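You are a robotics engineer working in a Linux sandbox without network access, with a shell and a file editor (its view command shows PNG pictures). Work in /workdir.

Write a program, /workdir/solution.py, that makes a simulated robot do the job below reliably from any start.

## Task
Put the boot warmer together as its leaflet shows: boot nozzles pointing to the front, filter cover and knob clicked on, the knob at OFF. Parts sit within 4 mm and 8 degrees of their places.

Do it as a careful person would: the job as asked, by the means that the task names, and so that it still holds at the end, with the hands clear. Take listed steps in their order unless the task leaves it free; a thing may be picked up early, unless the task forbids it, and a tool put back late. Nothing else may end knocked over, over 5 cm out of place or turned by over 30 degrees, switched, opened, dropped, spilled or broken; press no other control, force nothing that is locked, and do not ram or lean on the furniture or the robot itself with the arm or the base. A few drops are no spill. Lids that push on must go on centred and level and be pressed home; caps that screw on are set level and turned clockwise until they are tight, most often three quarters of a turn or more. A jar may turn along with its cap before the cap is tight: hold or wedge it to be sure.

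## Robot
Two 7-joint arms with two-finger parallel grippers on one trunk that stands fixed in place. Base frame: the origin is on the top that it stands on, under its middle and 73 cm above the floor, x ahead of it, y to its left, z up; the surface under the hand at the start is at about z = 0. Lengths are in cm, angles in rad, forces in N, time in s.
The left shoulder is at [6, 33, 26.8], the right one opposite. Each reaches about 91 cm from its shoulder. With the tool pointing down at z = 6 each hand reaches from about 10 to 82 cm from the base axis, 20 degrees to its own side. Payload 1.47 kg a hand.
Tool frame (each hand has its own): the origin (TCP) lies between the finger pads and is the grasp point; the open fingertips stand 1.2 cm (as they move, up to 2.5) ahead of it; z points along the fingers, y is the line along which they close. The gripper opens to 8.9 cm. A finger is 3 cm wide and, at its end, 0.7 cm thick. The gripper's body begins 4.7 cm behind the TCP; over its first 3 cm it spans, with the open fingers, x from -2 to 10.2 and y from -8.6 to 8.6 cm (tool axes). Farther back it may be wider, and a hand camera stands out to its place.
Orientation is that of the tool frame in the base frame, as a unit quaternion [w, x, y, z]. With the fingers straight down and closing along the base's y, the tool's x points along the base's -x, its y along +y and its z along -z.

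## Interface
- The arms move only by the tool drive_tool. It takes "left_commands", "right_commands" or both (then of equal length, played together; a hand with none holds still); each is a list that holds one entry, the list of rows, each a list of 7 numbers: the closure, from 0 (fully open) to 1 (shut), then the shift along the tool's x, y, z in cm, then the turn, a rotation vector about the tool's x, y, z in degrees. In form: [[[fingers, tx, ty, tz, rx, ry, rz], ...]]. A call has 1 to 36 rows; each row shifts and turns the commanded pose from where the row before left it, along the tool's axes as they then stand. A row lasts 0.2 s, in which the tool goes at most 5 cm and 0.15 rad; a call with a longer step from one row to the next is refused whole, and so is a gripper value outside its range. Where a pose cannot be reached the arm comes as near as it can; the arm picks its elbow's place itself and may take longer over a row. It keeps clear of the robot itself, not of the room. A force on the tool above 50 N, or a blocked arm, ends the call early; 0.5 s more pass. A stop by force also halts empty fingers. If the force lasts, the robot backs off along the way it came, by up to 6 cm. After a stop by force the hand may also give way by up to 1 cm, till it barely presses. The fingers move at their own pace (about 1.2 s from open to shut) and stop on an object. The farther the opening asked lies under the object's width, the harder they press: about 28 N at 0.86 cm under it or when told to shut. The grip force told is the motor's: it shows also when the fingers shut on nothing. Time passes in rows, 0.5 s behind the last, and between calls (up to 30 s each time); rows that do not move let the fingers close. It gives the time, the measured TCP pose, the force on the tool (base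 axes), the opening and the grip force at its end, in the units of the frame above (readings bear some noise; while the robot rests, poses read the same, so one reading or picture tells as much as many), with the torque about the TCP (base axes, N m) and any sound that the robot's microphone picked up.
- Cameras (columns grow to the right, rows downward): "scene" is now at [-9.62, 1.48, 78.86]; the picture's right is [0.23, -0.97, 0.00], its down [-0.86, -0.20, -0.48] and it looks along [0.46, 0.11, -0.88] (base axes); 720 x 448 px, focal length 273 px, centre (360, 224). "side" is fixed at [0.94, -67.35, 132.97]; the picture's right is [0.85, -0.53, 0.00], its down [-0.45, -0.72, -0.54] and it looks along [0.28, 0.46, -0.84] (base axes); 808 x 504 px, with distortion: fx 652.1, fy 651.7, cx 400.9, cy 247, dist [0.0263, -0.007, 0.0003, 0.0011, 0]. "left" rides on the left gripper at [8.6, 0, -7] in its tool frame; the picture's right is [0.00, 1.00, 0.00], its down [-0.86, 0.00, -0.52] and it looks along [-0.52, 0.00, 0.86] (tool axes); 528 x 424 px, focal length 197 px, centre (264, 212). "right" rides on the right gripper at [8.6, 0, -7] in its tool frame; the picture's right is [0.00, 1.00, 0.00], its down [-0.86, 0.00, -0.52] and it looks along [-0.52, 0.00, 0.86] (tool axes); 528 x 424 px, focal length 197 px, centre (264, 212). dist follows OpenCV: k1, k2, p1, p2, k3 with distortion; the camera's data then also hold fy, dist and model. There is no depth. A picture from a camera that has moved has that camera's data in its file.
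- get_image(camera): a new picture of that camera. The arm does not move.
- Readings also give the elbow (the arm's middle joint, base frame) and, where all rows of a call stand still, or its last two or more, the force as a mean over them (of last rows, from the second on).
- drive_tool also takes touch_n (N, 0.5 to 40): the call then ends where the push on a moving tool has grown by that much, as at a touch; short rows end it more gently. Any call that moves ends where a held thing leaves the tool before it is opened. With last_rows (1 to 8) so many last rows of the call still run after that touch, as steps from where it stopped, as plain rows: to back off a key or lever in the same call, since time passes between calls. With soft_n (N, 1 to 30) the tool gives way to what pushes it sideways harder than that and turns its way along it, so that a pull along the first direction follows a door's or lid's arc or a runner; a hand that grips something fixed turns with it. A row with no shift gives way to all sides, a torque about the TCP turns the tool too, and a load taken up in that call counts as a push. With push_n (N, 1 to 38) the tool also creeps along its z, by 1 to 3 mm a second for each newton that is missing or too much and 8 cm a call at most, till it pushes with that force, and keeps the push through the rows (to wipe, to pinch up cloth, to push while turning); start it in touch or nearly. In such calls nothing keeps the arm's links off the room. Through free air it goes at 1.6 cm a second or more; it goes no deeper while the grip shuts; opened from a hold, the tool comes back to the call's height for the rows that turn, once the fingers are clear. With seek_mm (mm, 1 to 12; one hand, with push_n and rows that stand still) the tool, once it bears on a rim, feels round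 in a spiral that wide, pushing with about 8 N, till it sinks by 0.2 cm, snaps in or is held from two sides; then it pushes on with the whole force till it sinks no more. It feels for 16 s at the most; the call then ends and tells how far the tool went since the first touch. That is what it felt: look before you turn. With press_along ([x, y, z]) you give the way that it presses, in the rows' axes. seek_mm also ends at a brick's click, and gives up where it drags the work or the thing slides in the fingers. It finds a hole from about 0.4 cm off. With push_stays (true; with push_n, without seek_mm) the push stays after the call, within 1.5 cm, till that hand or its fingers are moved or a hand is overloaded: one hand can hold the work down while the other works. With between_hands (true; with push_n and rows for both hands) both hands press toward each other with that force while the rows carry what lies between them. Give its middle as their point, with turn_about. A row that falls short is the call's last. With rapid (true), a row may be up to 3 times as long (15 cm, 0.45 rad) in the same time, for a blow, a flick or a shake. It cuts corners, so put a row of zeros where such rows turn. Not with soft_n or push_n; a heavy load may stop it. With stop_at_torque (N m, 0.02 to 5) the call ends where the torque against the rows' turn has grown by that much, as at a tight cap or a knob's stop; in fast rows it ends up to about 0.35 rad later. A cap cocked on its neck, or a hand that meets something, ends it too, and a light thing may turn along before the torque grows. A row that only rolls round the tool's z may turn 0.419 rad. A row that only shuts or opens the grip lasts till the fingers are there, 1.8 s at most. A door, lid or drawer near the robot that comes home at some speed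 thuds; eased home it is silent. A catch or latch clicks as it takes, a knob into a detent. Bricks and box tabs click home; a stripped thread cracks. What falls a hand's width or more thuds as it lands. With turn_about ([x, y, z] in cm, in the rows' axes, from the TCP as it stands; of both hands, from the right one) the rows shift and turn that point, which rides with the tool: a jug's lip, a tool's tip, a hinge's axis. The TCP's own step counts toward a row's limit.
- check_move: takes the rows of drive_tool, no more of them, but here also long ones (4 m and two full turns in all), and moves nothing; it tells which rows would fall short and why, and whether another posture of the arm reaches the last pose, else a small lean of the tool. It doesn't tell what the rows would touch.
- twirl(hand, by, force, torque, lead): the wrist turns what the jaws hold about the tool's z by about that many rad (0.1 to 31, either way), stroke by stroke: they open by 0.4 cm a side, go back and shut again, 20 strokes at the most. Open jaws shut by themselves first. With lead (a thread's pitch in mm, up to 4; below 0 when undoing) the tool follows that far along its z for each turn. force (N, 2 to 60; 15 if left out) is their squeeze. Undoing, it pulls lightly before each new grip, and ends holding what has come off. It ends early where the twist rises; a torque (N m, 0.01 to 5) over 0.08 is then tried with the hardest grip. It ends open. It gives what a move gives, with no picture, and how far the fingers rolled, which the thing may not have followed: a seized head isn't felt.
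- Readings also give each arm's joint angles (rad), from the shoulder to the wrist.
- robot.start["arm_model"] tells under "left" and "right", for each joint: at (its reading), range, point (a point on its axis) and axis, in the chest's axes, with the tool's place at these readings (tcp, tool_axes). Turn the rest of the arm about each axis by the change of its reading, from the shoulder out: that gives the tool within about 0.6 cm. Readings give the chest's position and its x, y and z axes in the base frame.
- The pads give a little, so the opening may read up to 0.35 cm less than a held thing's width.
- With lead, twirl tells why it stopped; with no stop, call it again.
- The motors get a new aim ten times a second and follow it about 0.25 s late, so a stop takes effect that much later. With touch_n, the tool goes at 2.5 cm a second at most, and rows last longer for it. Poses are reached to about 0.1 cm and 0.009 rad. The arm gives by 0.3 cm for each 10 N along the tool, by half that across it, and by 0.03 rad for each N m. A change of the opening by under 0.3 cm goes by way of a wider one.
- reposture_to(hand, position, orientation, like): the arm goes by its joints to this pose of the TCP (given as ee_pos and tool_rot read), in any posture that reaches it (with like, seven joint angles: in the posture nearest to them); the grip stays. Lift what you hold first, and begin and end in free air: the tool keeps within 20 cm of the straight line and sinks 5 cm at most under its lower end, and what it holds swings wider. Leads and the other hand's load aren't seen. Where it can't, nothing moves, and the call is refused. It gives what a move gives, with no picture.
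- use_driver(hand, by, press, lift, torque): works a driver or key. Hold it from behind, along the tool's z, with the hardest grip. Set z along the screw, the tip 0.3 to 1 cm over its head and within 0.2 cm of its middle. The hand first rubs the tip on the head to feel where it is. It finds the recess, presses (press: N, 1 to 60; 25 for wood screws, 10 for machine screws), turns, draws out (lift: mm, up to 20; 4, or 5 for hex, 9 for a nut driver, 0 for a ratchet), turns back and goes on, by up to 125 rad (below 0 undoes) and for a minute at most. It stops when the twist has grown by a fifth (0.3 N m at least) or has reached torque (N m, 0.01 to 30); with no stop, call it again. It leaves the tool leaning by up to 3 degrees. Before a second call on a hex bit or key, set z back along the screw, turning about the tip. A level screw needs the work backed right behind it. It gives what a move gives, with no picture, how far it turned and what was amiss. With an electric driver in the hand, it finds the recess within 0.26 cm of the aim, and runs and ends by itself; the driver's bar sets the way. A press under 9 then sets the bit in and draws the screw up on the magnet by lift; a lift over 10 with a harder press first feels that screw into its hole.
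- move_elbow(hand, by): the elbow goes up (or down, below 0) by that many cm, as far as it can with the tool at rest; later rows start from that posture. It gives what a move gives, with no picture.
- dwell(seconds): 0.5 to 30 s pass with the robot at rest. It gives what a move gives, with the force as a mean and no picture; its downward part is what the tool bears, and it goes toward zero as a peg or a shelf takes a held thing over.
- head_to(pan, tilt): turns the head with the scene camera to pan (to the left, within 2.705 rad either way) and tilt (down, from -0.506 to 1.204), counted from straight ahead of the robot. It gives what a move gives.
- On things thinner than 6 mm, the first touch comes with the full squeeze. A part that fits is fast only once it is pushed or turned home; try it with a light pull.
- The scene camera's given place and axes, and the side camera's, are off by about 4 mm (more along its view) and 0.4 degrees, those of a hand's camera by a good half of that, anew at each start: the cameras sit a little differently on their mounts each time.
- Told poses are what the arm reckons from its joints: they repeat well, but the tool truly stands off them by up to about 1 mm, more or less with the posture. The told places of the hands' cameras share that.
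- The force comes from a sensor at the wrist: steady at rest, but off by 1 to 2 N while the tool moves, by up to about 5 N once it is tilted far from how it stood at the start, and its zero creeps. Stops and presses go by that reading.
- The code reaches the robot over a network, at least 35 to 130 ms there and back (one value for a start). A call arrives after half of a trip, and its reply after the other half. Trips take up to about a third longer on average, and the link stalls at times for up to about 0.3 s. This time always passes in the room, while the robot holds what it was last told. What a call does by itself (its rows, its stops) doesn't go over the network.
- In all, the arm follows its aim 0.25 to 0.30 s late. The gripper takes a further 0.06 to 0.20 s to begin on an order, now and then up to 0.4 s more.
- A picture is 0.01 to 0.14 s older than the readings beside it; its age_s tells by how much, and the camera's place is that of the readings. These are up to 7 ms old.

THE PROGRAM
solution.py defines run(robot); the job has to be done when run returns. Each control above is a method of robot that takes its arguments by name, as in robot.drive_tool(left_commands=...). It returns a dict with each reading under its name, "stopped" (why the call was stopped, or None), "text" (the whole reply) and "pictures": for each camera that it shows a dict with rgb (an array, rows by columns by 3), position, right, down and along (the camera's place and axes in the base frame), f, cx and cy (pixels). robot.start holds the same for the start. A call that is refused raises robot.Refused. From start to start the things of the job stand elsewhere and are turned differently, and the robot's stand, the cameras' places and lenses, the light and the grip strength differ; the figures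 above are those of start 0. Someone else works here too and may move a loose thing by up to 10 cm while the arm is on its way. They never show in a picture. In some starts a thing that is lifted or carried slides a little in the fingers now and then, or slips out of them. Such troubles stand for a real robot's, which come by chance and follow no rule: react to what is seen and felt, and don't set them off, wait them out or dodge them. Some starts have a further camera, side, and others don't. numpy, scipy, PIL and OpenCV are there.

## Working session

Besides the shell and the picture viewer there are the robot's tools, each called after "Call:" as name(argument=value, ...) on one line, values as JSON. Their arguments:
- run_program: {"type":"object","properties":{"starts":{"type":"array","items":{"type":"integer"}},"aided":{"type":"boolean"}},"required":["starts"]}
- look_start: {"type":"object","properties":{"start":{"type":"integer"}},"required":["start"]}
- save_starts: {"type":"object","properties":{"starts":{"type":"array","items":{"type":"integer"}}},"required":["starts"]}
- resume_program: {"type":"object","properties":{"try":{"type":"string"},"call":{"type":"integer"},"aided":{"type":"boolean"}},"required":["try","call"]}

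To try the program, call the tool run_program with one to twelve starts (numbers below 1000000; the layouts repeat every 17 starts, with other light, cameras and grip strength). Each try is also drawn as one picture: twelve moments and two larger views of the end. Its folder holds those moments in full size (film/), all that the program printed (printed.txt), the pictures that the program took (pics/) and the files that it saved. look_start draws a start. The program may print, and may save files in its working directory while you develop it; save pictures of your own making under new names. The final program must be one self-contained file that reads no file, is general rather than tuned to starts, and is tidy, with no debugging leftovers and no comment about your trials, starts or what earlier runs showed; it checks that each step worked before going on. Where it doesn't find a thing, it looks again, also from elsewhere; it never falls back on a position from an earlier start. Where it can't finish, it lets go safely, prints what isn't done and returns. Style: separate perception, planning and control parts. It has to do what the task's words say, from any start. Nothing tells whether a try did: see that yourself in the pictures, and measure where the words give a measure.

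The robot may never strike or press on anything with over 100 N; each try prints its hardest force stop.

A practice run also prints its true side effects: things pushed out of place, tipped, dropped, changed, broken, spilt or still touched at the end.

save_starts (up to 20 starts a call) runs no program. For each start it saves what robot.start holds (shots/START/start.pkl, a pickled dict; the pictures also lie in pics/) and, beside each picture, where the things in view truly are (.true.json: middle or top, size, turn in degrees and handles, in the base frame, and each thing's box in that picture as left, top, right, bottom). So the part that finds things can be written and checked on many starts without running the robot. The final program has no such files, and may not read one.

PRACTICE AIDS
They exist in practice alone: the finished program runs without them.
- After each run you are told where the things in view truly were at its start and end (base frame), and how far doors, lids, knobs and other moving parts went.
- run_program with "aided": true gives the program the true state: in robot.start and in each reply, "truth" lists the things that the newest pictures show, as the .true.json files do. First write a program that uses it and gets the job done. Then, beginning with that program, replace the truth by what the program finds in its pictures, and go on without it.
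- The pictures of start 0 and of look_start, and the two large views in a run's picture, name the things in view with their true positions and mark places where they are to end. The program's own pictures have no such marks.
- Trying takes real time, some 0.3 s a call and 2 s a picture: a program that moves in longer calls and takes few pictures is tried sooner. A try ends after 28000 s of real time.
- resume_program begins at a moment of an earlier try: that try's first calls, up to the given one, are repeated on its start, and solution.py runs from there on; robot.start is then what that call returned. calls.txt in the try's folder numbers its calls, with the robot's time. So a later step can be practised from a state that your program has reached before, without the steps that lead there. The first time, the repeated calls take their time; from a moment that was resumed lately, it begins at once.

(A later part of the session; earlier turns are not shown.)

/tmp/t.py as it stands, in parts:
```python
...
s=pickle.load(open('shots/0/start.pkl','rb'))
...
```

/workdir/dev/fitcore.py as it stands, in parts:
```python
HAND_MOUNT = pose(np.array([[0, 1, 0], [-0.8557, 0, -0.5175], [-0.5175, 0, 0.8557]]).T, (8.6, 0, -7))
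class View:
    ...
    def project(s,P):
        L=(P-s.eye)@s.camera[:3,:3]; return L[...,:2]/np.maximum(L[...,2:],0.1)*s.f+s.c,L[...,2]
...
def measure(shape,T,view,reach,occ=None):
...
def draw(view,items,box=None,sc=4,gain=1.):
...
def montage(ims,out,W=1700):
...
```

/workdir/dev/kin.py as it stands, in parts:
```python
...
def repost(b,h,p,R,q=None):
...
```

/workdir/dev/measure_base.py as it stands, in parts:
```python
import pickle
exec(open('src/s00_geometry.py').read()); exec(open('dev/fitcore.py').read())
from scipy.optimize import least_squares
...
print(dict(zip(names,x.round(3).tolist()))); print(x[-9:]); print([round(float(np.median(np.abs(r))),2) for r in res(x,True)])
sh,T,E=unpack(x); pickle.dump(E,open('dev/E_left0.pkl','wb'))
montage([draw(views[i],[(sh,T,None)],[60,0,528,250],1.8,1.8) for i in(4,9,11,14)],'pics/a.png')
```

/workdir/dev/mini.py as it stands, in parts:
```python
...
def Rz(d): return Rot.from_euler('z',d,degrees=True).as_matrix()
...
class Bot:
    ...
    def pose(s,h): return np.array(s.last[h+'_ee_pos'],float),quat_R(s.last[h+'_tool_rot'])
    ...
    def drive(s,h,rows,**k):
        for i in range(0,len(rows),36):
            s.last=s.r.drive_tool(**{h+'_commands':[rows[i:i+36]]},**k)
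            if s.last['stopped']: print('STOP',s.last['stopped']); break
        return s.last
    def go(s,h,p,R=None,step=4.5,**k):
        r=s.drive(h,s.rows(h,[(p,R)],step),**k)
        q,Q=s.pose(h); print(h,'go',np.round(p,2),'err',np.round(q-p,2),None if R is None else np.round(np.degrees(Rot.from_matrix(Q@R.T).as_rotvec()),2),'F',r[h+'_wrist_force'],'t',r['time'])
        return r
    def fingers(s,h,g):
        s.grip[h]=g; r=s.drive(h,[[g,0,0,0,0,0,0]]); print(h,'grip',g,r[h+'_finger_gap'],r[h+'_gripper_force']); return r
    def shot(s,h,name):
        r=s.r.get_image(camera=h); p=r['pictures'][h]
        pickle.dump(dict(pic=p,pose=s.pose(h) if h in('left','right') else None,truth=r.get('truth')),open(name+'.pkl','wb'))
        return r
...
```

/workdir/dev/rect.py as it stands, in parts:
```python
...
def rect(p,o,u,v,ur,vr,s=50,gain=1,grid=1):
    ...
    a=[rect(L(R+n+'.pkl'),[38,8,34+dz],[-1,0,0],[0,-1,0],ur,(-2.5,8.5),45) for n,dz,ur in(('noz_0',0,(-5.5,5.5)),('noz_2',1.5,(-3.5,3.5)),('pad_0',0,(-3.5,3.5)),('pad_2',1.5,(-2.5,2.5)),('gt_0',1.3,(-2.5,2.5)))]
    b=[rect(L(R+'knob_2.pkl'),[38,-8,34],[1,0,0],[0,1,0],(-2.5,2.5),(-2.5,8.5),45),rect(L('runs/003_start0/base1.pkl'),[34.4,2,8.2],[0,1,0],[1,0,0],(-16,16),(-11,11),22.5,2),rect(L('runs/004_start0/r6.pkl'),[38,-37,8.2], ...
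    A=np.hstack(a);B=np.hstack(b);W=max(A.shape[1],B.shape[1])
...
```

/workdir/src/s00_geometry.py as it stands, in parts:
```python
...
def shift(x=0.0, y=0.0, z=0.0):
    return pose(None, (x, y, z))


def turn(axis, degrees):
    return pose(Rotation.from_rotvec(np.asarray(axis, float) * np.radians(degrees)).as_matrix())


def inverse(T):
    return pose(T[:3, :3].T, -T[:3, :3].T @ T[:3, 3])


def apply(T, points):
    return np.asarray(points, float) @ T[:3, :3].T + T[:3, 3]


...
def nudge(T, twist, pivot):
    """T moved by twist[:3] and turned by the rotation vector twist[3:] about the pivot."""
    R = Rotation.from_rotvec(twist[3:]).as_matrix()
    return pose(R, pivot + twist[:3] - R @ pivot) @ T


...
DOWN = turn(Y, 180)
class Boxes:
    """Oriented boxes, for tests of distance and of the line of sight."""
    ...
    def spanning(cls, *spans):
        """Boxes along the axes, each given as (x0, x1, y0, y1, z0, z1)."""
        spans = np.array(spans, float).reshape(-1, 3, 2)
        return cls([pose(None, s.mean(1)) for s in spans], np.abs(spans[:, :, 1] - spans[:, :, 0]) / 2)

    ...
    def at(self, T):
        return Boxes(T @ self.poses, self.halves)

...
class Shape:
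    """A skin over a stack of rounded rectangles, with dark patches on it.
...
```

View /workdir/pics/a.png

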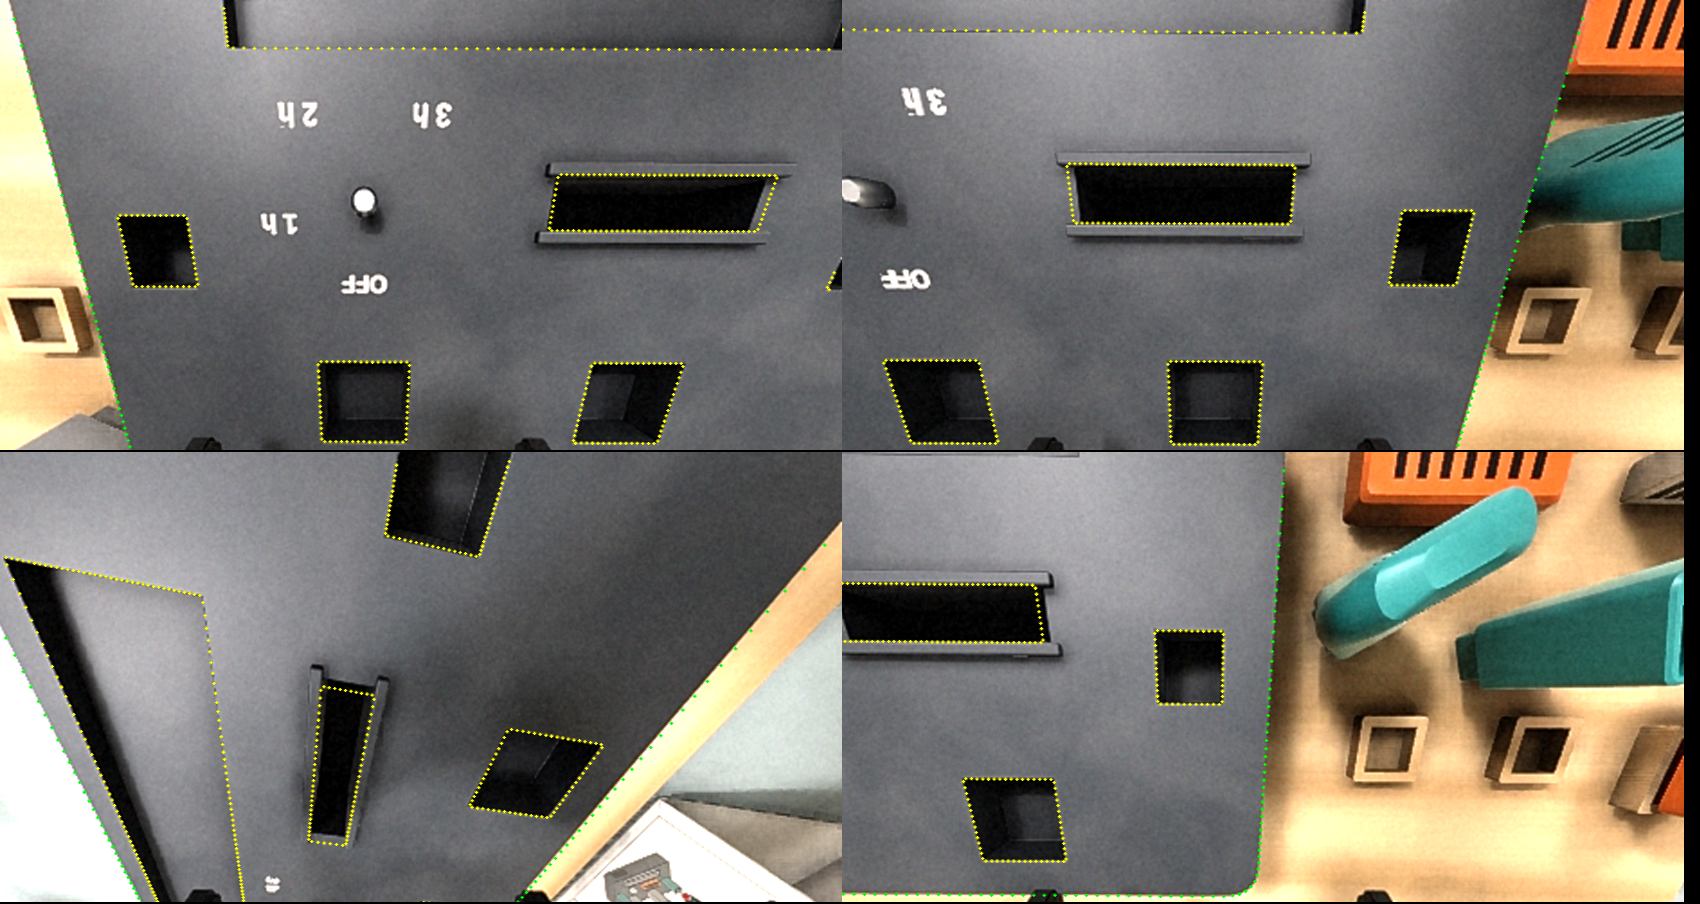

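```bash
cd /workdir; cat > dev/measure_parts.py <<'E'
import pickle,sys
exec(open('src/s00_geometry.py').read()); exec(open('dev/fitcore.py').read())
from scipy.optimize import least_squares
np.set_printoptions(precision=3,suppress=True,linewidth=160)
def hand_boxes(gap):
    ly=gap/2-0.9; lz=np.sqrt(5.5**2-ly**2); tip=lz-3.0; sp=[(-2.2,2.2,-4,4,-15,-4.7)]
    for s in(1,-1): sp+=[(-1.65,1.65,s*gap/2,s*(gap/2+1.1),tip-4.2,tip+0.05),(-1.6,1.6,s*(gap/2),s*(gap/2+3.4),tip-7,tip-3.6)]
    return Boxes.spanning(*sp)
def slots(n,pitch,c,ax,u,v): return [(np.array(c)+np.array(ax)*pitch*(i-(n-1)/2),u,v) for i in range(n)]
M={}
M['bt']=(dict(sw=1.68,sl=2.2,ch=0.12,r=0.25,iw=1.75,sr=0.1),lambda d:Shape([(0,d['sw']-d['ch'],d['sw']-d['ch'],0.1),(d['ch']*1.5,d['sw'],d['sw'],0.1),(d['sl'],d['sw'],d['sw'],0.1),(d['sl'],2.1,2.1,d['r']),(10.8,2.1,2.1,d['r']),(10.8,d['iw'],d['iw'],0.02),(8.5,d['iw'],d['iw'],0.02)],creases=(3,4,5)))
M['gt']=(dict(sw=1.08,sl=2.0,ch=0.12,r=0.25,iw=1.15),lambda d:Shape([(0,d['sw']-d['ch'],d['sw']-d['ch'],0.1),(d['ch']*1.5,d['sw'],d['sw'],0.1),(d['sl'],d['sw'],d['sw'],0.1),(d['sl'],1.5,1.5,d['r']),(9.6,1.5,1.5,d['r']),(9.6,d['iw'],d['iw'],0.02),(7.5,d['iw'],d['iw'],0.02)],creases=(3,4,5)))
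M['pad']=(dict(sw=1.08,sl=2.0,z1=2.5,z2=4.8,z3=8.0,z4=9.1,w4=2.0,t4=0.8,w5=1.1,t5=0.5,lz=6.3,lp=0.7,lw=1.4,lh=0.1),lambda d:Shape([(0,d['sw']-.12,d['sw']-.12,0.1),(.18,d['sw'],d['sw'],0.1),(d['sl'],d['sw'],d['sw'],0.1),(d['sl'],1.5,1.5,0.25),(d['z1'],1.5,1.5,0.25),(d['z2'],0.9,2.6,0.85),(d['z3'],0.9,2.6,0.85),(d['z4'],d['t4'],d['w4'],0.75),(9.5,d['t5'],d['w5'],0.45)],creases=(3,),steps=4,patches=[p for s in(1,-1) for p in slots(4,d['lp'],(s*0.91,0,d['lz']),Z,(0,s*d['lw'],0),(0,0,d['lh']))]))
M['noz']=(dict(sw=1.68,sl=2.2,z1=3.3,z2=4.6,a2=4.3,o2=-2.0,z3=5.7,o3=-2.3,z4=6.6,a4=4.3,b4=2.1,o4=-2.2,a5=3.3,b5=1.2,o5=-2.2,lx=-2.2,lp=1.1,lw=0.7,lh=0.2),lambda d:Shape([(0,d['sw']-.12,d['sw']-.12,0.1),(.18,d['sw'],d['sw'],0.1),(d['sl'],d['sw'],d['sw'],0.1),(d['sl'],2.1,2.1,0.25),(d['z1'],2.1,2.1,0.25),(d['z2'],d['a2'],2.3,2.2,d['o2']),(d['z3'],4.7,2.3,2.25,d['o3']),(d['z4'],d['a4'],d['b4'],2.0,d['o4']),(7,d['a5'],d['b5'],1.1,d['o5'])],creases=(3,),steps=5,patches=slots(5,d['lp'],(d['lx'],0,7.01),X,(d['lh'],0,0),(0,d['lw'],0))))
M['cover']=(dict(r=0.25,ch=0.15,ia=1.15,ib=3.75,lp=0.9,lw=0.8,lh=0.18),lambda d:Shape([(1.9,d['ia'],d['ib'],0.02),(0,d['ia'],d['ib'],0.02),(0,1.5,4.1,d['r']),(2.2-d['ch'],1.5,4.1,d['r']),(2.2,1.5-d['ch'],4.1-d['ch'],0.15)],creases=(1,2),patches=slots(7,d['lp'],(0,0,2.21),Y,(d['lw'],0,0),(0,d['lh'],0))))
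M['filter']=(dict(r=0.1,lp=0.8,lw=0.25,lh=2.0,lz=2.5),lambda d:Shape([(0,0.7,3.3,d['r']),(5,0.7,3.3,d['r'])],creases=(0,1),patches=[p for s in(1,-1) for p in slots(7,d['lp'],(s*0.71,0,d['lz']),Y,(0,s*d['lw'],0),(0,0,d['lh']))]))
M['knob']=(dict(rs=1.55,hs=0.25,rb=1.3,rt=1.3,H=1.9,rh=0.37,hb=0.4),lambda d:Shape([(1.3,)+(d['rh'],)*3,(0,)+(d['rh'],)*3,(0,)+(d['rs'],)*3,(d['hs'],)+(d['rs'],)*3,(d['hb'],)+(d['rb'],)*3,(d['H'],)+(d['rt'],)*3],creases=(1,5),steps=6))
M['trough']=(dict(r=0.4,ba=2.2,bb=9.0,ia=1.95,ib=8.75),lambda d:Shape([(0,d['ba'],d['bb'],d['r']),(2.4,2.2,9,d['r']),(2.4,d['ia'],d['ib'],0.2),(0.3,d['ia'],d['ib'],0.2)],creases=(1,2)))
L=lambda f:View(pickle.load(open(f,'rb'))['pic'])
EL=pickle.load(open('dev/E_left0.pkl','rb'))
setup={'pad':('left',(32.8,21.3,9.0),119,(32.8,21.3,1.2,29),1.78,['004_start0/l0','004_start0/l5','004_start0/base10','003_start0/base3']),'gt':('left',(34.1,28.6,9.5),202,(34.1,28.6,1.2,22),3,['003_start0/l0','003_start0/base0']),'cover':('left',(27.4,25,4.3),90,(27.4,25,1.2,0),3,['004_start0/l0','004_start0/l5','004_start0/l1']),'filter':('left',(27.4,36.5,6.2),90,(27.4,36.5,1.2,0),1.4,['004_start0/l2','004_start0/l3']),'noz':('left',(38,41,7.7),180,(40.3,41,1.2,0),4.6,['004_start0/l6','004_start0/l7','004_start0/l8']),'bt':('left',(52.1,31.8,11),216,(52.1,31.8,1.2,36),4.2,[]),'knob':('right',(26.7,-39.2,4.0),180,(26.7,-39.2,1.2,25),3.04,['004_start0/r0','004_start0/r1','004_start0/r2']),'trough':('right',(22.5,-26.5,4.2),146,(22.5,-26.5,1.2,56),4.4,['004_start0/r3','003_start0/r0'])}
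ims=[]
for name in sys.argv[1:]:
    h,tcp,yaw,(x,y,z,pyaw),gap,extra=setup[name]; s=1 if h=='left' else -1
    T0=shift(x,y,z)@turn(Z,pyaw); G=inverse(shift(*tcp)@turn(Z,yaw)@DOWN)@T0
    obs=[]
    for k,r in enumerate((180,135,90,90,90)):
        H=shift(38,8*s,34)@turn(X,-90*s)@turn(Z,r)@DOWN
        v=L(f'runs/005_start0/{name}_{k}.pkl'); obs.append([v,H@G,hand_boxes(gap).at(H)])
    v=L(f'runs/005_start0/{name}_held.pkl'); H=v.told@inverse(HAND_MOUNT); obs.append([v,H@G,hand_boxes(gap).at(H)])
    for e in extra: obs.append([L(f'runs/{e}.pkl'),T0,None])
    if name=='bt':
        for e in('r4','r5'): obs.append([L(f'runs/004_start0/{e}.pkl'),shift(46.5,-18.3,1.2)@turn(Z,61),None])
        for e in('l9','l10'): obs.append([L(f'runs/004_start0/{e}.pkl'),shift(35.2,55.4,2.1)@turn(Z,162)@turn(X,90)@shift(0,0,-5.4),None])
    if name=='noz':
        for e in('r6','r7'): obs.append([L(f'runs/004_start0/{e}.pkl'),shift(40.3,-37,1.2),None])
    d0,mk=M[name]; keys=list(d0); n=len(keys); p0=np.array(list(d0.values())); x=np.r_[p0,np.zeros(6*len(obs))]
    def T_(x,i): return nudge(obs[i][1],x[n+6*i:n+6*i+6],apply(obs[i][1],(0,0,3)))
    def segs(sh): return np.concatenate([sh.edges,sh.edges[:,::-1],sh.marks])
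    for it,reach in enumerate((7,5,4,3,2,2,2)):
        sh=mk(dict(zip(keys,x))); Ms=[]
        for i,(v,T,occ) in enumerate(obs):
            m=measure(sh,T_(x,i),v,reach,occ); f=m['found']
            ends=m['seg'][m['idx'][f]]; V=np.concatenate([sh.vertices,sh.marks.reshape(-1,3)])
            vi=np.abs(ends[:,:,None]-V).sum(3).argmin(2)
            Ms.append((vi,m['t'][f],m['nrm'][f],(m['uv']+m['off'][:,None]*m['nrm'])[f]))
        cache={}
        def res(x):
            k=tuple(x[:n])
            if k not in cache: sh=mk(dict(zip(keys,x))); cache[k]=np.concatenate([sh.vertices,sh.marks.reshape(-1,3)])
            V=cache[k]; out=[]
            for i,(vi,t,nr,q) in enumerate(Ms):
                P=V[vi[:,0]]+t[:,None]*(V[vi[:,1]]-V[vi[:,0]]); out.append(((obs[i][0].project(apply(T_(x,i),P))[0]-q)*nr).sum(1))
            return np.concatenate(out)
        def pri(x): return np.r_[(x[:n]-p0)/(0.01 if it<2 else 0.5),(x[n:].reshape(-1,6)/[.4,.4,.4,.015,.015,.015]).ravel()]
        def full(x):
            r=res(x); c=0.3*reach; return np.r_[np.sign(r)*c*np.sqrt(np.log1p((r/c)**2)),pri(x)]
        x=least_squares(full,x,max_nfev=6,x_scale=0.1).x
    print(name,np.median(np.abs(res(x))).round(2),dict(zip(keys,x.round(2).tolist())))
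    sh=mk(dict(zip(keys,x))); ims+=[draw(v,[(sh,T_(x,i),occ)],None,2.) for i,(v,T,occ) in enumerate(obs) if name!='trough' or i in(2,6,7)]
montage(ims,'pics/a.png')
E
time python3 dev/measure_parts.py bt gt pad noz cover filter knob trough
```

```text
bt 0.23 {'sw': 1.68, 'sl': 2.17, 'ch': 0.02, 'r': 0.38, 'iw': 1.88, 'sr': 0.1}
gt 0.27 {'sw': 1.1, 'sl': 2.11, 'ch': 0.02, 'r': 0.4, 'iw': 1.26}
pad 0.23 {'sw': 1.1, 'sl': 2.21, 'z1': 2.73, 'z2': 4.84, 'z3': 7.99, 'z4': 9.0, 'w4': 2.11, 't4': 0.81, 'w5': 1.07, 't5': 0.52, 'lz': 6.43, 'lp': 0.8, 'lw': 1.41, 'lh': 0.17}
noz 0.23 {'sw': 1.68, 'sl': 2.2, 'z1': 3.46, 'z2': 4.59, 'a2': 4.46, 'o2': -1.59, 'z3': 5.72, 'o3': -1.94, 'z4': 6.52, 'a4': 4.44, 'b4': 2.06, 'o4': -1.77, 'a5': 3.31, 'b5': 1.22, 'o5': -1.83, 'lx': -1.84, 'lp': 1.1, 'lw': 0.69, 'lh': 0.2}
cover 0.14 {'r': 0.28, 'ch': 0.21, 'ia': 1.09, 'ib': 3.81, 'lp': 0.9, 'lw': 0.8, 'lh': 0.2}
filter 0.13 {'r': 0.06, 'lp': 0.8, 'lw': 0.29, 'lh': 1.9, 'lz': 2.49}
knob 0.25 {'rs': 1.65, 'hs': 0.31, 'rb': 1.19, 'rt': 1.46, 'H': 1.86, 'rh': 0.41, 'hb': 0.41}
trough 0.17 {'r': -0.07, 'ba': 2.17, 'bb': 8.97, 'ia': 2.19, 'ib': 8.92}
real	0m26.809s
user	0m45.778s
sys	0m0.547s
```

View /workdir/pics/a.png

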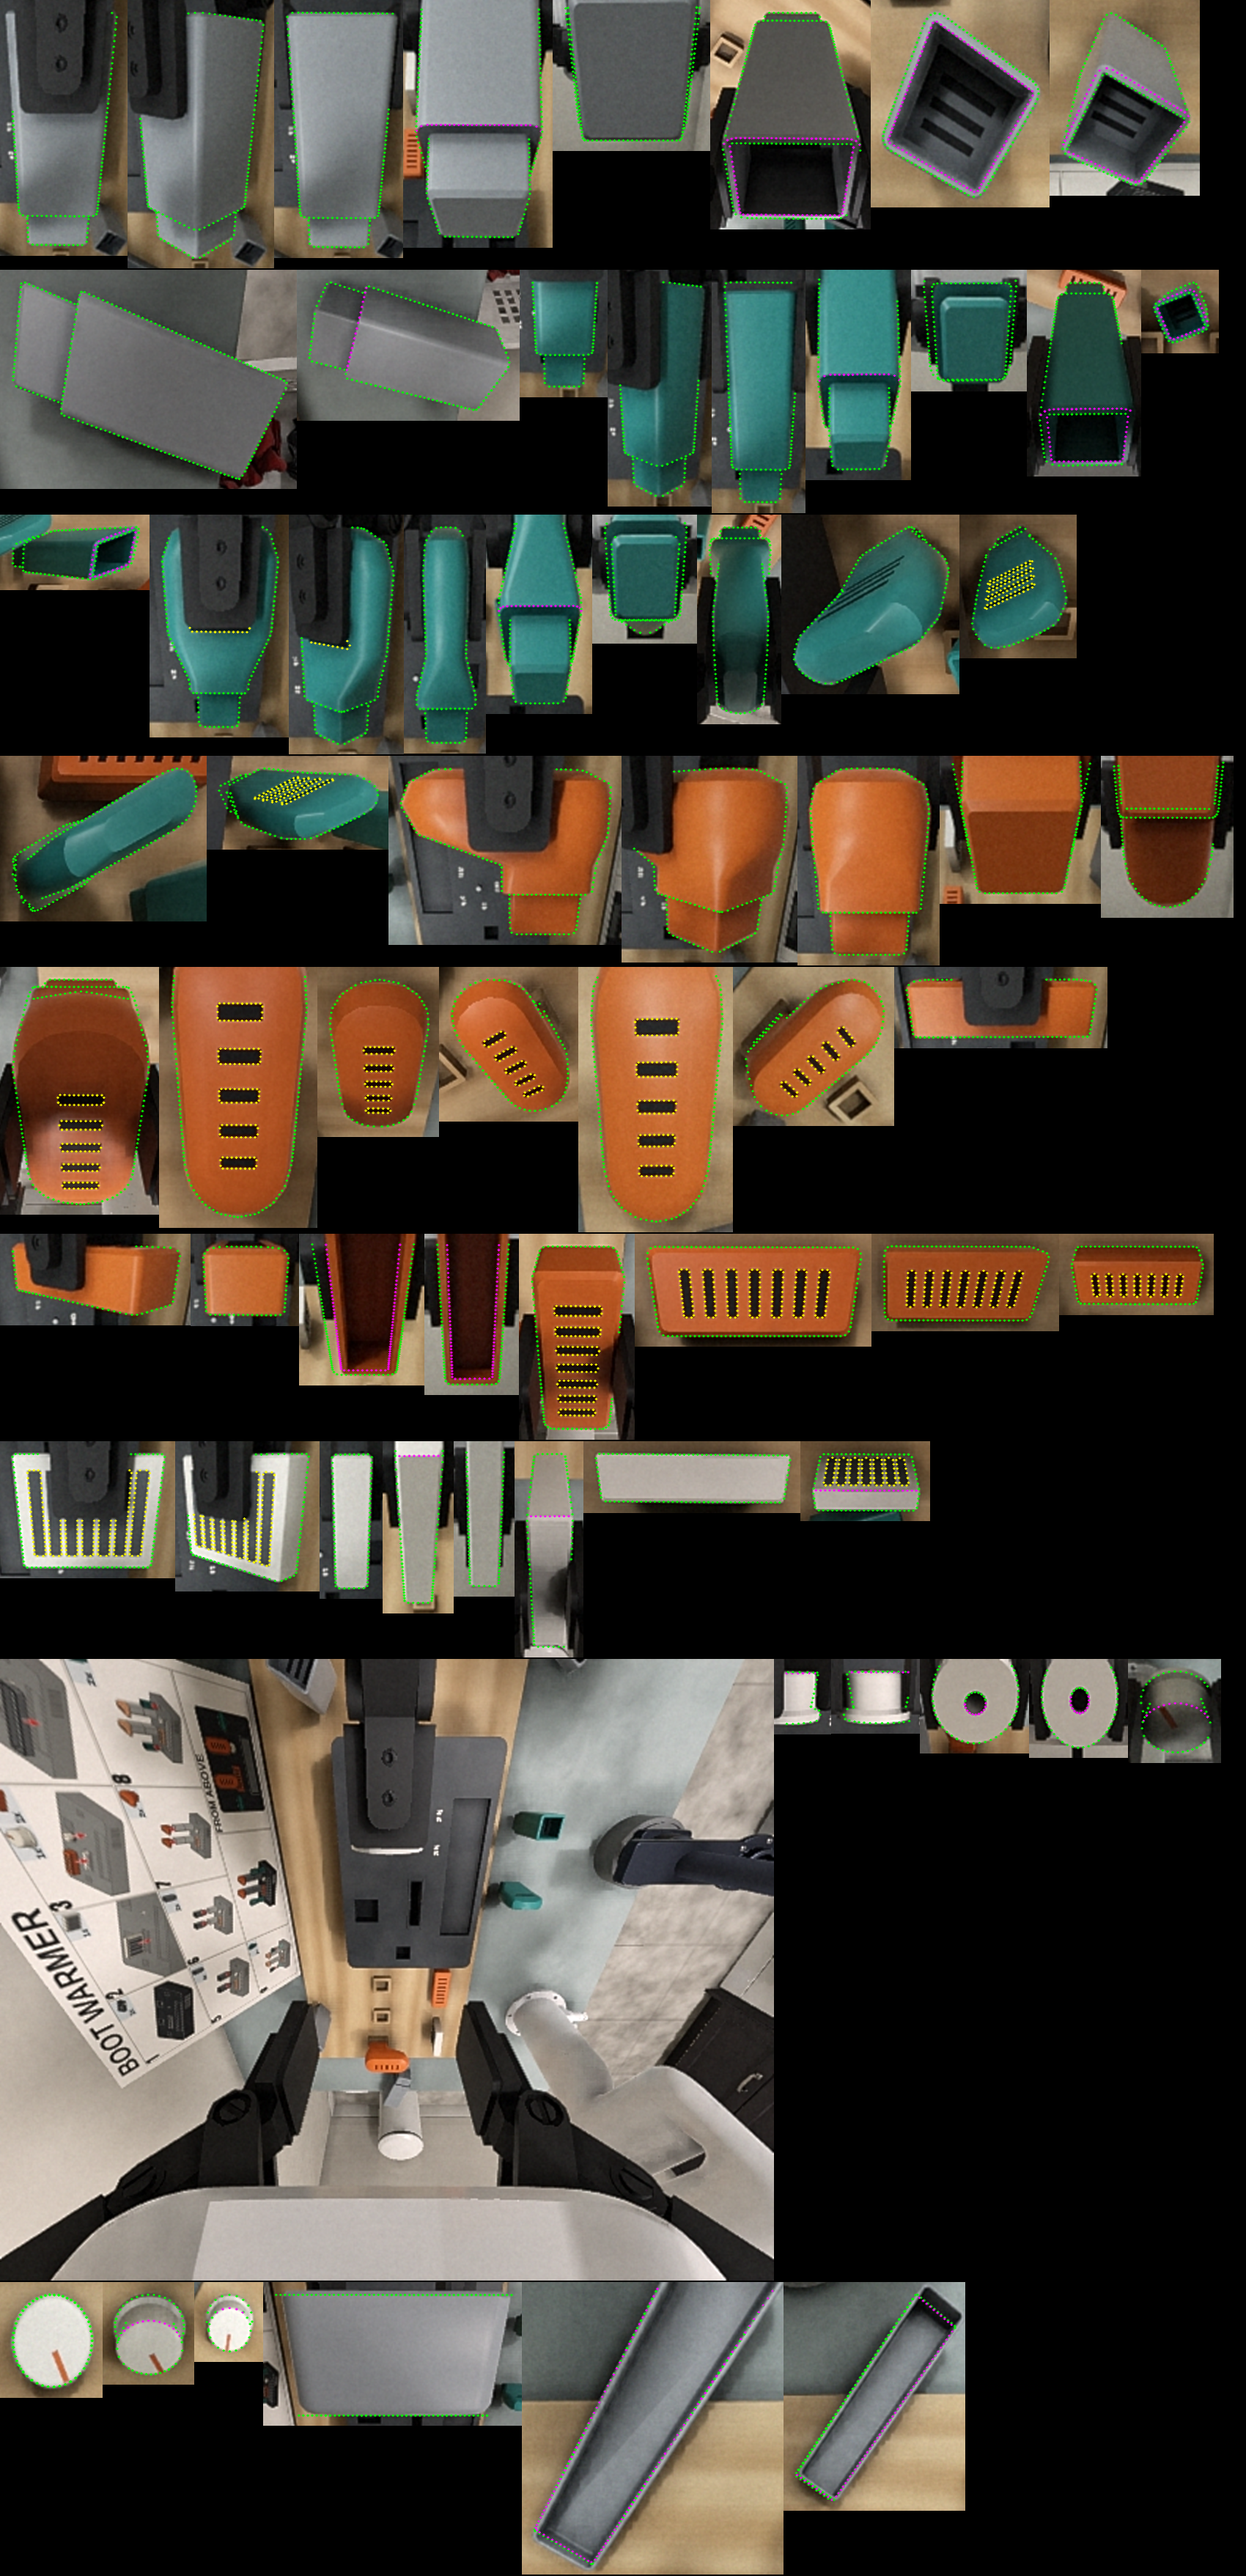

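```bash
cd /workdir; cat > dev/measure_pin.py <<'E'
import pickle,sys
exec(open('src/s00_geometry.py').read()); exec(open('dev/fitcore.py').read())
sys.path.insert(0,'dev'); from rect import rect
from scipy.optimize import least_squares
H=7;pat=[((6.6,s*5.2,H),(1.74,0,0),(0,1.74,0)) for s in(1,-1)]+[((1,s*12.2,H),(1.14,0,0),(0,1.14,0)) for s in(1,-1)]+[((-6.8,0,H),(2.29,0,0),(0,9.09,0))]
sh=Shape([(0,10,15,1.2),(H,10,15,1.2)],creases=(1,),patches=pat,steps=4)
E=pickle.load(open('dev/E_left0.pkl','rb')); ims=[]
for f,c,z,ur,vr,s in[('004_start0/base0',(-0.5,-5.2),8.1,1,1,130),('004_start0/base5',(-0.5,-5.2),8.1,1,1,130),('004_start0/base4',(-0.5,-5.2),8.1,1,1,130),('004_start0/base1',(-0.5,-5.2),8.1,1,1,130),('004_start0/base2',(-0.5,-5.2),8.1,1,1,130),('004_start0/base3',(-0.5,-5.2),8.1,1,1,130),('004_start0/base5',(-0.5,4.2),7.4,4.5,2,60),('004_start0/base5',(-0.5,4.2),7.0,4.5,2,60),('004_start0/base7',(-0.5,4.2),7.4,4.5,2,60),('004_start0/base10',(-0.5,4.2),7.4,4.5,2,60),('004_start0/base0',(-0.5,4.2),7.4,4.5,2,60),('004_start0/base6',(-0.5,4.2),7.4,4.5,2,60)]:
    p=pickle.load(open(f'runs/{f}.pkl','rb'))['pic']; v=View(p); v.camera=v.told@E; T=shift(34.45,2.04,1.2)
    for reach in(3,2,2):
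        m=measure(sh,T,v,reach); k=m['found']&(m['P'][:,2]>6); q=(m['uv']+m['off'][:,None]*m['nrm'])[k]
        x=least_squares(lambda x:np.r_[((v.project(apply(nudge(T,x,T[:3,3]),m['P'][k]))[0]-q)*m['nrm'][k]).sum(1),x/[.3,.3,.3,.01,.01,.01]],np.zeros(6),loss='cauchy',f_scale=0.5,x_scale=0.1).x; T=nudge(T,x,T[:3,3])
    C=inverse(T)@v.camera; pp=dict(p,position=C[:3,3],right=C[:3,0],down=C[:3,1],along=C[:3,2])
    ims.append(rect(pp,[c[0],c[1],z],[0,1,0],[1,0,0],(-ur,ur),(-vr,vr),s,2.2))
montage(ims,'pics/a.png')
E
python3 dev/measure_pin.py
```

```text
(no output)
```

View /workdir/pics/a.png

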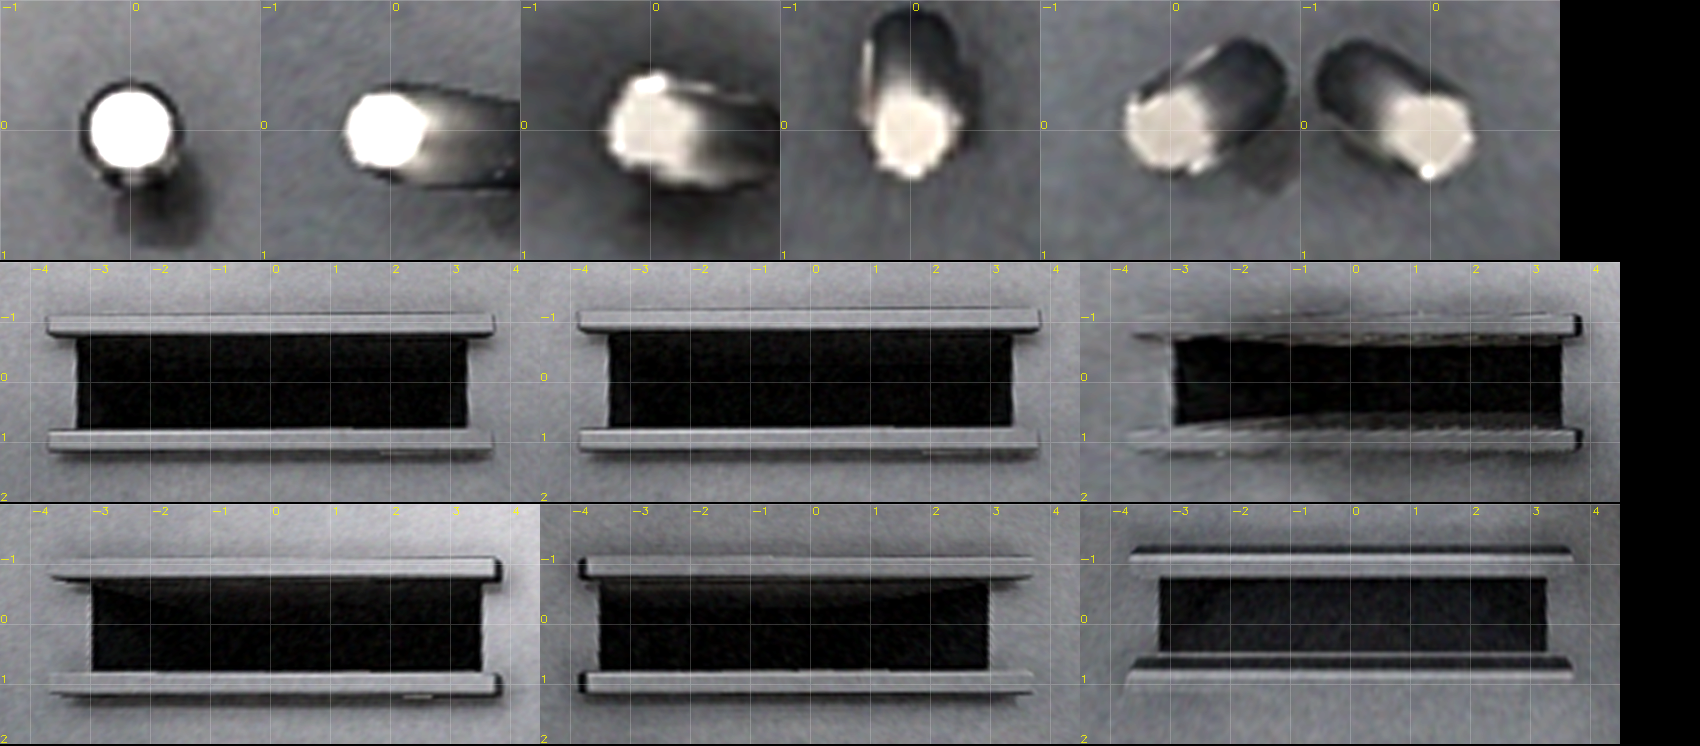

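```bash
cd /workdir; cat dev/mini.py dev/kin.py > solution.py; cat >> solution.py <<'E'
class Bot2(Bot):
    def __init__(s,r):
        super().__init__(r); s.cmd={h:Bot.pose(s,h) for h in('left','right')}
    def meas(s,h): return Bot.pose(s,h)
    def go(s,h,p,R,step=4.5,quiet=False,**k):
        s.pose=lambda hh:s.cmd[hh]
        rows=s.rows(h,[(p,R)],step); del s.pose
        r=s.drive(h,rows,**k); q,Q=s.meas(h)
        s.cmd[h]=(q,Q) if r['stopped'] else (np.array(p,float),R)
        if not quiet: print(h,'go',np.round(p,2),'err',np.round(q-p,2),np.round(np.degrees(Rot.from_matrix(Q@R.T).as_rotvec()),2),'F',r[h+'_wrist_force'],r[h+'_wrist_torque'],'t',r['time'],extra(r))
        return r
    def rep(s,h,p,R):
        r=repost(s,h,p,R)
        if r is None: s.go(h,p,R)
        s.cmd[h]=(np.array(p,float),R)
    def push(s,h,n,**k):
        p0=s.meas(h)[0]; r=s.drive(h,[[s.grip[h],0,0,0,0,0,0]]*n,**k); s.cmd[h]=s.meas(h)
        print(h,'push',k,'moved',np.round(s.meas(h)[0]-p0,2),'at',s.meas(h)[0],'F',r[h+'_wrist_force'],r[h+'_wrist_torque'],'t',r['time'],extra(r)); return r
KEYS=None
def extra(r): return {k:v for k,v in r.items() if not k.startswith(('left_','right_','chest','head','text','time','pictures','truth','stopped')) and 'joints allow' not in k}
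def tip(g): return np.sqrt(5.5**2-(g/2-0.9)**2)-3
def run(robot):
    b=Bot2(robot); B=np.array([34.4,2.0])
    b.rep('right',[38,-36,36],Rz(180)@DOWN)
    jobs=[('left','gt',(34.1,28.6,10.8),202,3,3.0,(1,12.2),270,8.2+9.6,2.2,(0,0),5),
     ('left','pad',(32.8,21.3,10.7),119,1.8,3.5,(1,12.2),270,15.6+9.5,2.2,(0.2,0),5),
     ('left','filter',(27.4,36.5,6.2),90,1.4,1.1,(-0.5,4.2),90,8.6+5,4.2,(0,0),5),
     ('left','cover',(27.4,25,3.4),90,3,1.6,(-0.5,4.2),90,10.2+2.2,2.0,(0,0),25),
     ('right','knob',(26.7,-39.2,3.1),205,2.6,1.3,(-0.5,-5.2),180,9.3+1.9,1.1,(0,0),25),
     ('right','trough',(22.5,-26.5,3.6),146,4.4,1.1,(-6.8,0),90,8.2+2.4,1.2,(0,0),5),
     ('right','bt1',(46.5,-18.3,12),151,4.2,3.0,(6.6,-5.2),180,8.2+10.8,2.2,(0.25,0.15),10),
     ('right','bt2',(46.8,-32.4,12),196,4.2,3.0,(6.6,-5.2),180,16.8+10.8,2.2,(0.1,0.1),10),
     ('right','noz',(39.5,-37,8.2),180,4.6,2.8,(6.1,-5.2),180,25.4+7,2.2,(0,0),10)]
    for h,name,(x,y,top),yaw,w,dep,dst,dyaw,etop,travel,off,force in jobs:
        print('=====',name)
        if name=='knob': b.rep('left',[38,36,36],Rz(180)@DOWN)
        R=Rz(yaw)@DOWN; dz=tip(w)-dep; hi=38 if name=='noz' else 33 if name in('pad','bt2') else 27
        b.rep(h,[x,y,24],R); b.fingers(h,1-(w+1.6)/8.89)
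        b.go(h,[x,y,top+dz+dep+2],R,quiet=True); b.shot(h,name+'_pre'); b.go(h,[x,y,top+dz],R,touch_n=6)
        b.fingers(h,1); b.go(h,[x,y,hi],R,quiet=True)
        R=Rz(dyaw)@DOWN; px,py=B+dst+np.array(off)
        b.rep(h,[px,py,hi],R); b.go(h,[px,py,etop+dz+1],R); b.shot(h,name+'_hover')
        if name=='gt':
            for d in(0.03,0.06,0.09,0.12,0,0,0): b.go(h,[px+d,py,etop+dz+1],R)
        r=b.go(h,[px,py,etop+dz-travel-0.2],R,step=0.25,touch_n=5)
        print('sunk',etop+dz-b.meas(h)[0][2])
        if etop+dz-b.meas(h)[0][2]<travel-0.4 or force>20:
            r=b.push(h,3,push_n=force if force>20 else 10,seek_mm=4); print('sunk',etop+dz-b.meas(h)[0][2])
        r=b.push(h,8,push_n=force); print('sunk',etop+dz-b.meas(h)[0][2]); b.shot(h,name+'_seated')
        if force>20:
            p,Q=b.meas(h); b.go(h,p+[0,0,0.7],Q,step=0.1,touch_n=4); b.push(h,8,push_n=force)
        b.fingers(h,1-(w+1.2)/8.89); p,Q=b.meas(h); print(p)
        b.go(h,p+[0,0,6],Q,quiet=True); r=b.shot(h,name+'_after'); print([(t['name'],t['centre'],t['yaw'],t['tilt'],t['foot_top_z']) for t in r['truth'] if abs(t['centre'][0]-px)<3 and abs(t['centre'][1]-py)<3])
        b.go(h,[px,py,max(hi,p[2]+6)],Q,quiet=True)
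        if name=='bt2': b.go(h,[px,-20,36],Q,quiet=True)
    b.go('right',[38,-36,38],Rz(180)@DOWN)
E
```

```text
(no output)
```

Call:
run_program(starts=[0], aided=true)

```text
start 0: the program ran to its end; ended at 329 s after 175 calls; force stops 0; side effects: none; picture: runs/006_start0/film.png
truly, at the start (base frame, cm): boot tube middle [35.2, 55.4, 2.1], turned 162.0 degrees; boot tube middle [46.5, -18.3, 6.6], turned 61.0 degrees; boot tube middle [52.1, 31.8, 6.6], turned -54.0 degrees; boot tube middle [46.8, -32.4, 6.6], turned -164.0 degrees; boot nozzle middle [38.0, 41.0, 4.7], turned -90.0 degrees; glove tube middle [34.1, 28.6, 6.0], turned 112.0 degrees; glove paddle middle [32.8, 21.3, 6.0], turned -61.0 degrees; boot nozzle middle [38.0, -37.0, 4.7], turned -90.0 degrees; glove tube middle [57.8, -22.5, 4.8], turned 78.0 degrees; glove paddle middle [64.7, -36.8, 1.3], turned -103.0 degrees; air filter middle [27.4, 36.5, 3.7], turned -90.0 degrees; drip trough middle [22.5, -26.5, 2.4], turned -34.0 degrees; filter cover middle [27.4, 25.0, 2.3], turned -90.0 degrees; timer knob middle [26.7, -39.2, 2.2], turned -65.0 degrees; boot warmer base middle [34.4, 2.0, 5.3], turned -90.0 degrees; boot warmer board middle [37.9, 2.0, 1.4], turned -90.0 degrees
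truly, at the end (base frame, cm): boot tube middle [35.2, 55.4, 2.1], turned 162.0 degrees; boot tube middle [41.2, -2.8, 13.6], turned 91.0 degrees; boot tube middle [52.1, 31.8, 6.6], turned -54.0 degrees; boot tube middle [41.2, -2.8, 22.2], turned -179.0 degrees; boot nozzle middle [38.0, 41.0, 4.7], turned -90.0 degrees; glove tube middle [35.0, 10.6, 10.8], turned 180.0 degrees; glove paddle middle [35.0, 10.6, 18.2], turned 90.0 degrees; boot nozzle middle [39.1, -3.3, 31.1], turned -90.0 degrees; glove tube middle [57.8, -22.5, 4.8], turned 78.0 degrees; glove paddle middle [64.7, -36.8, 1.3], turned -103.0 degrees; air filter middle [33.4, 2.4, 8.1], turned 97.0 degrees; drip trough middle [27.7, 2.0, 9.4], turned -90.0 degrees; filter cover middle [39.6, 4.0, 9.7], turned 160.0 degrees; timer knob middle [33.6, -3.5, 9.2], turned -90.0 degrees; dryer ball middle [28.2, -61.1, 2.6], turned -176.0 degrees
s far along as the tool got
right go [41.1  -3.1  24.57] err [0.11 0.04 4.5 ] [ 0.11 -0.11  0.11] F [-0.3, -0.6, 1.5] [-0.05, -0.06, 0.01] t 267.7 {}
sunk -2.102505239872144
STOP stopped in row 3 (right hand): it sank and bears again, or is held from two sides; the commanded pose is now the measured one
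right push {'push_n': 10, 'seek_mm': 4} moved [ 0.1   0.25 -2.15] at [41.31 -2.81 26.92] F [-0.2, -0.4, 0.6] [0.05, -0.08, 0.01] t 276.7 {'the right tool went since the first touch': [0.12, 0.29, -2.15]}
sunk 0.04749476012785436
right push {'push_n': 10} moved [ 0.1   0.06 -0.01] at [41.41 -2.75 26.91] F [-1.9, -1.9, 8.8] [-0.13, 0.13, 0.01] t 278.9 {}
sunk 0.057494760127855926
right grip 0.3925759280089989 5.39 0.1
[41.39 -2.77 26.91]
[('boot tube', [41.2, -2.9, 13.6], 90.0, 0, [8.2, 19.0]), ('boot tube', [41.2, -2.8, 22.2], -180.0, 0, [16.8, 27.6])]
===== noz
right repost [ 39.5 -37.   24. ] err [-0.02  0.05  0.  ] [0.34 0.23 0.11] dq [ 0.01  0.   -0.01 -0.    0.    0.   -0.  ] t 287.1 None
right grip 0.3025871766029248 6.19 0.1
right go [ 39.5  -37.     7.72] err [-0.04 -0.02 -0.05] [0.23 0.11 0.11] F [-0.3, -0.3, -0.2] [0.03, -0.07, 0.02] t 292.9 {}
right grip 1 4.58 27.2
right repost [40.5 -3.2 38. ] err [-0.02 -0.07 -0.03] [0.23 0.11 0.11] dq [-0.02 -0.    0.01  0.    0.01 -0.   -0.01] t 299.6 None
right go [40.5  -3.2  32.92] err [ 0.07 -0.05  1.07] [ 0.46 -0.11  0.11] F [-2.3, -2.0, 16.6] [-0.24, 0.23, 0.03] t 300.6 {}
STOP stopped in row 3 (right hand): the force on the tool changed by as much as was asked; the commanded pose now lies on the row's line, as far along as the tool got
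right go [40.5  -3.2  29.52] err [ 0.11 -0.06  4.47] [ 0.23 -0.23  0.11] F [-0.2, -0.2, 1.0] [-0.04, -0.03, 0.03] t 301.9 {}
sunk -2.0711655412111227
right push {'push_n': 10, 'seek_mm': 4} moved [-0.02 -0.04 -0.03] at [40.59 -3.3  33.96] F [-0.1, 0.3, 7.3] [0.02, -0.08, 0.01] t 319.1 {'the right tool went since the first touch': [0.05, -0.03, 0.0]}
sunk -2.0411655412111216
right push {'push_n': 10} moved [-0.02  0.02 -0.01] at [40.57 -3.28 33.95] F [-0.2, 0.2, 10.1] [0.07, -0.04, 0.02] t 321.3 {}
sunk -2.0311655412111236
right grip 0.34758155230596177 5.77 0.1
[40.55 -3.18 33.99]
[('boot tube', [41.2, -2.8, 13.6], 91.0, 0, [8.2, 19.0]), ('boot tube', [41.2, -2.8, 22.2], -179.0, 0, [16.8, 27.6]), ('boot nozzle', [39.1, -3.3, 31.1], -90.0, 0, [27.6, 34.6])]
right go [ 38 -36  38] err [ 0.05  0.02 -0.45] [-0.23  0.69  0.11] F [0.1, -0.1, 0.0] [0.0, -0.01, 0.02] t 328.5 {}
```

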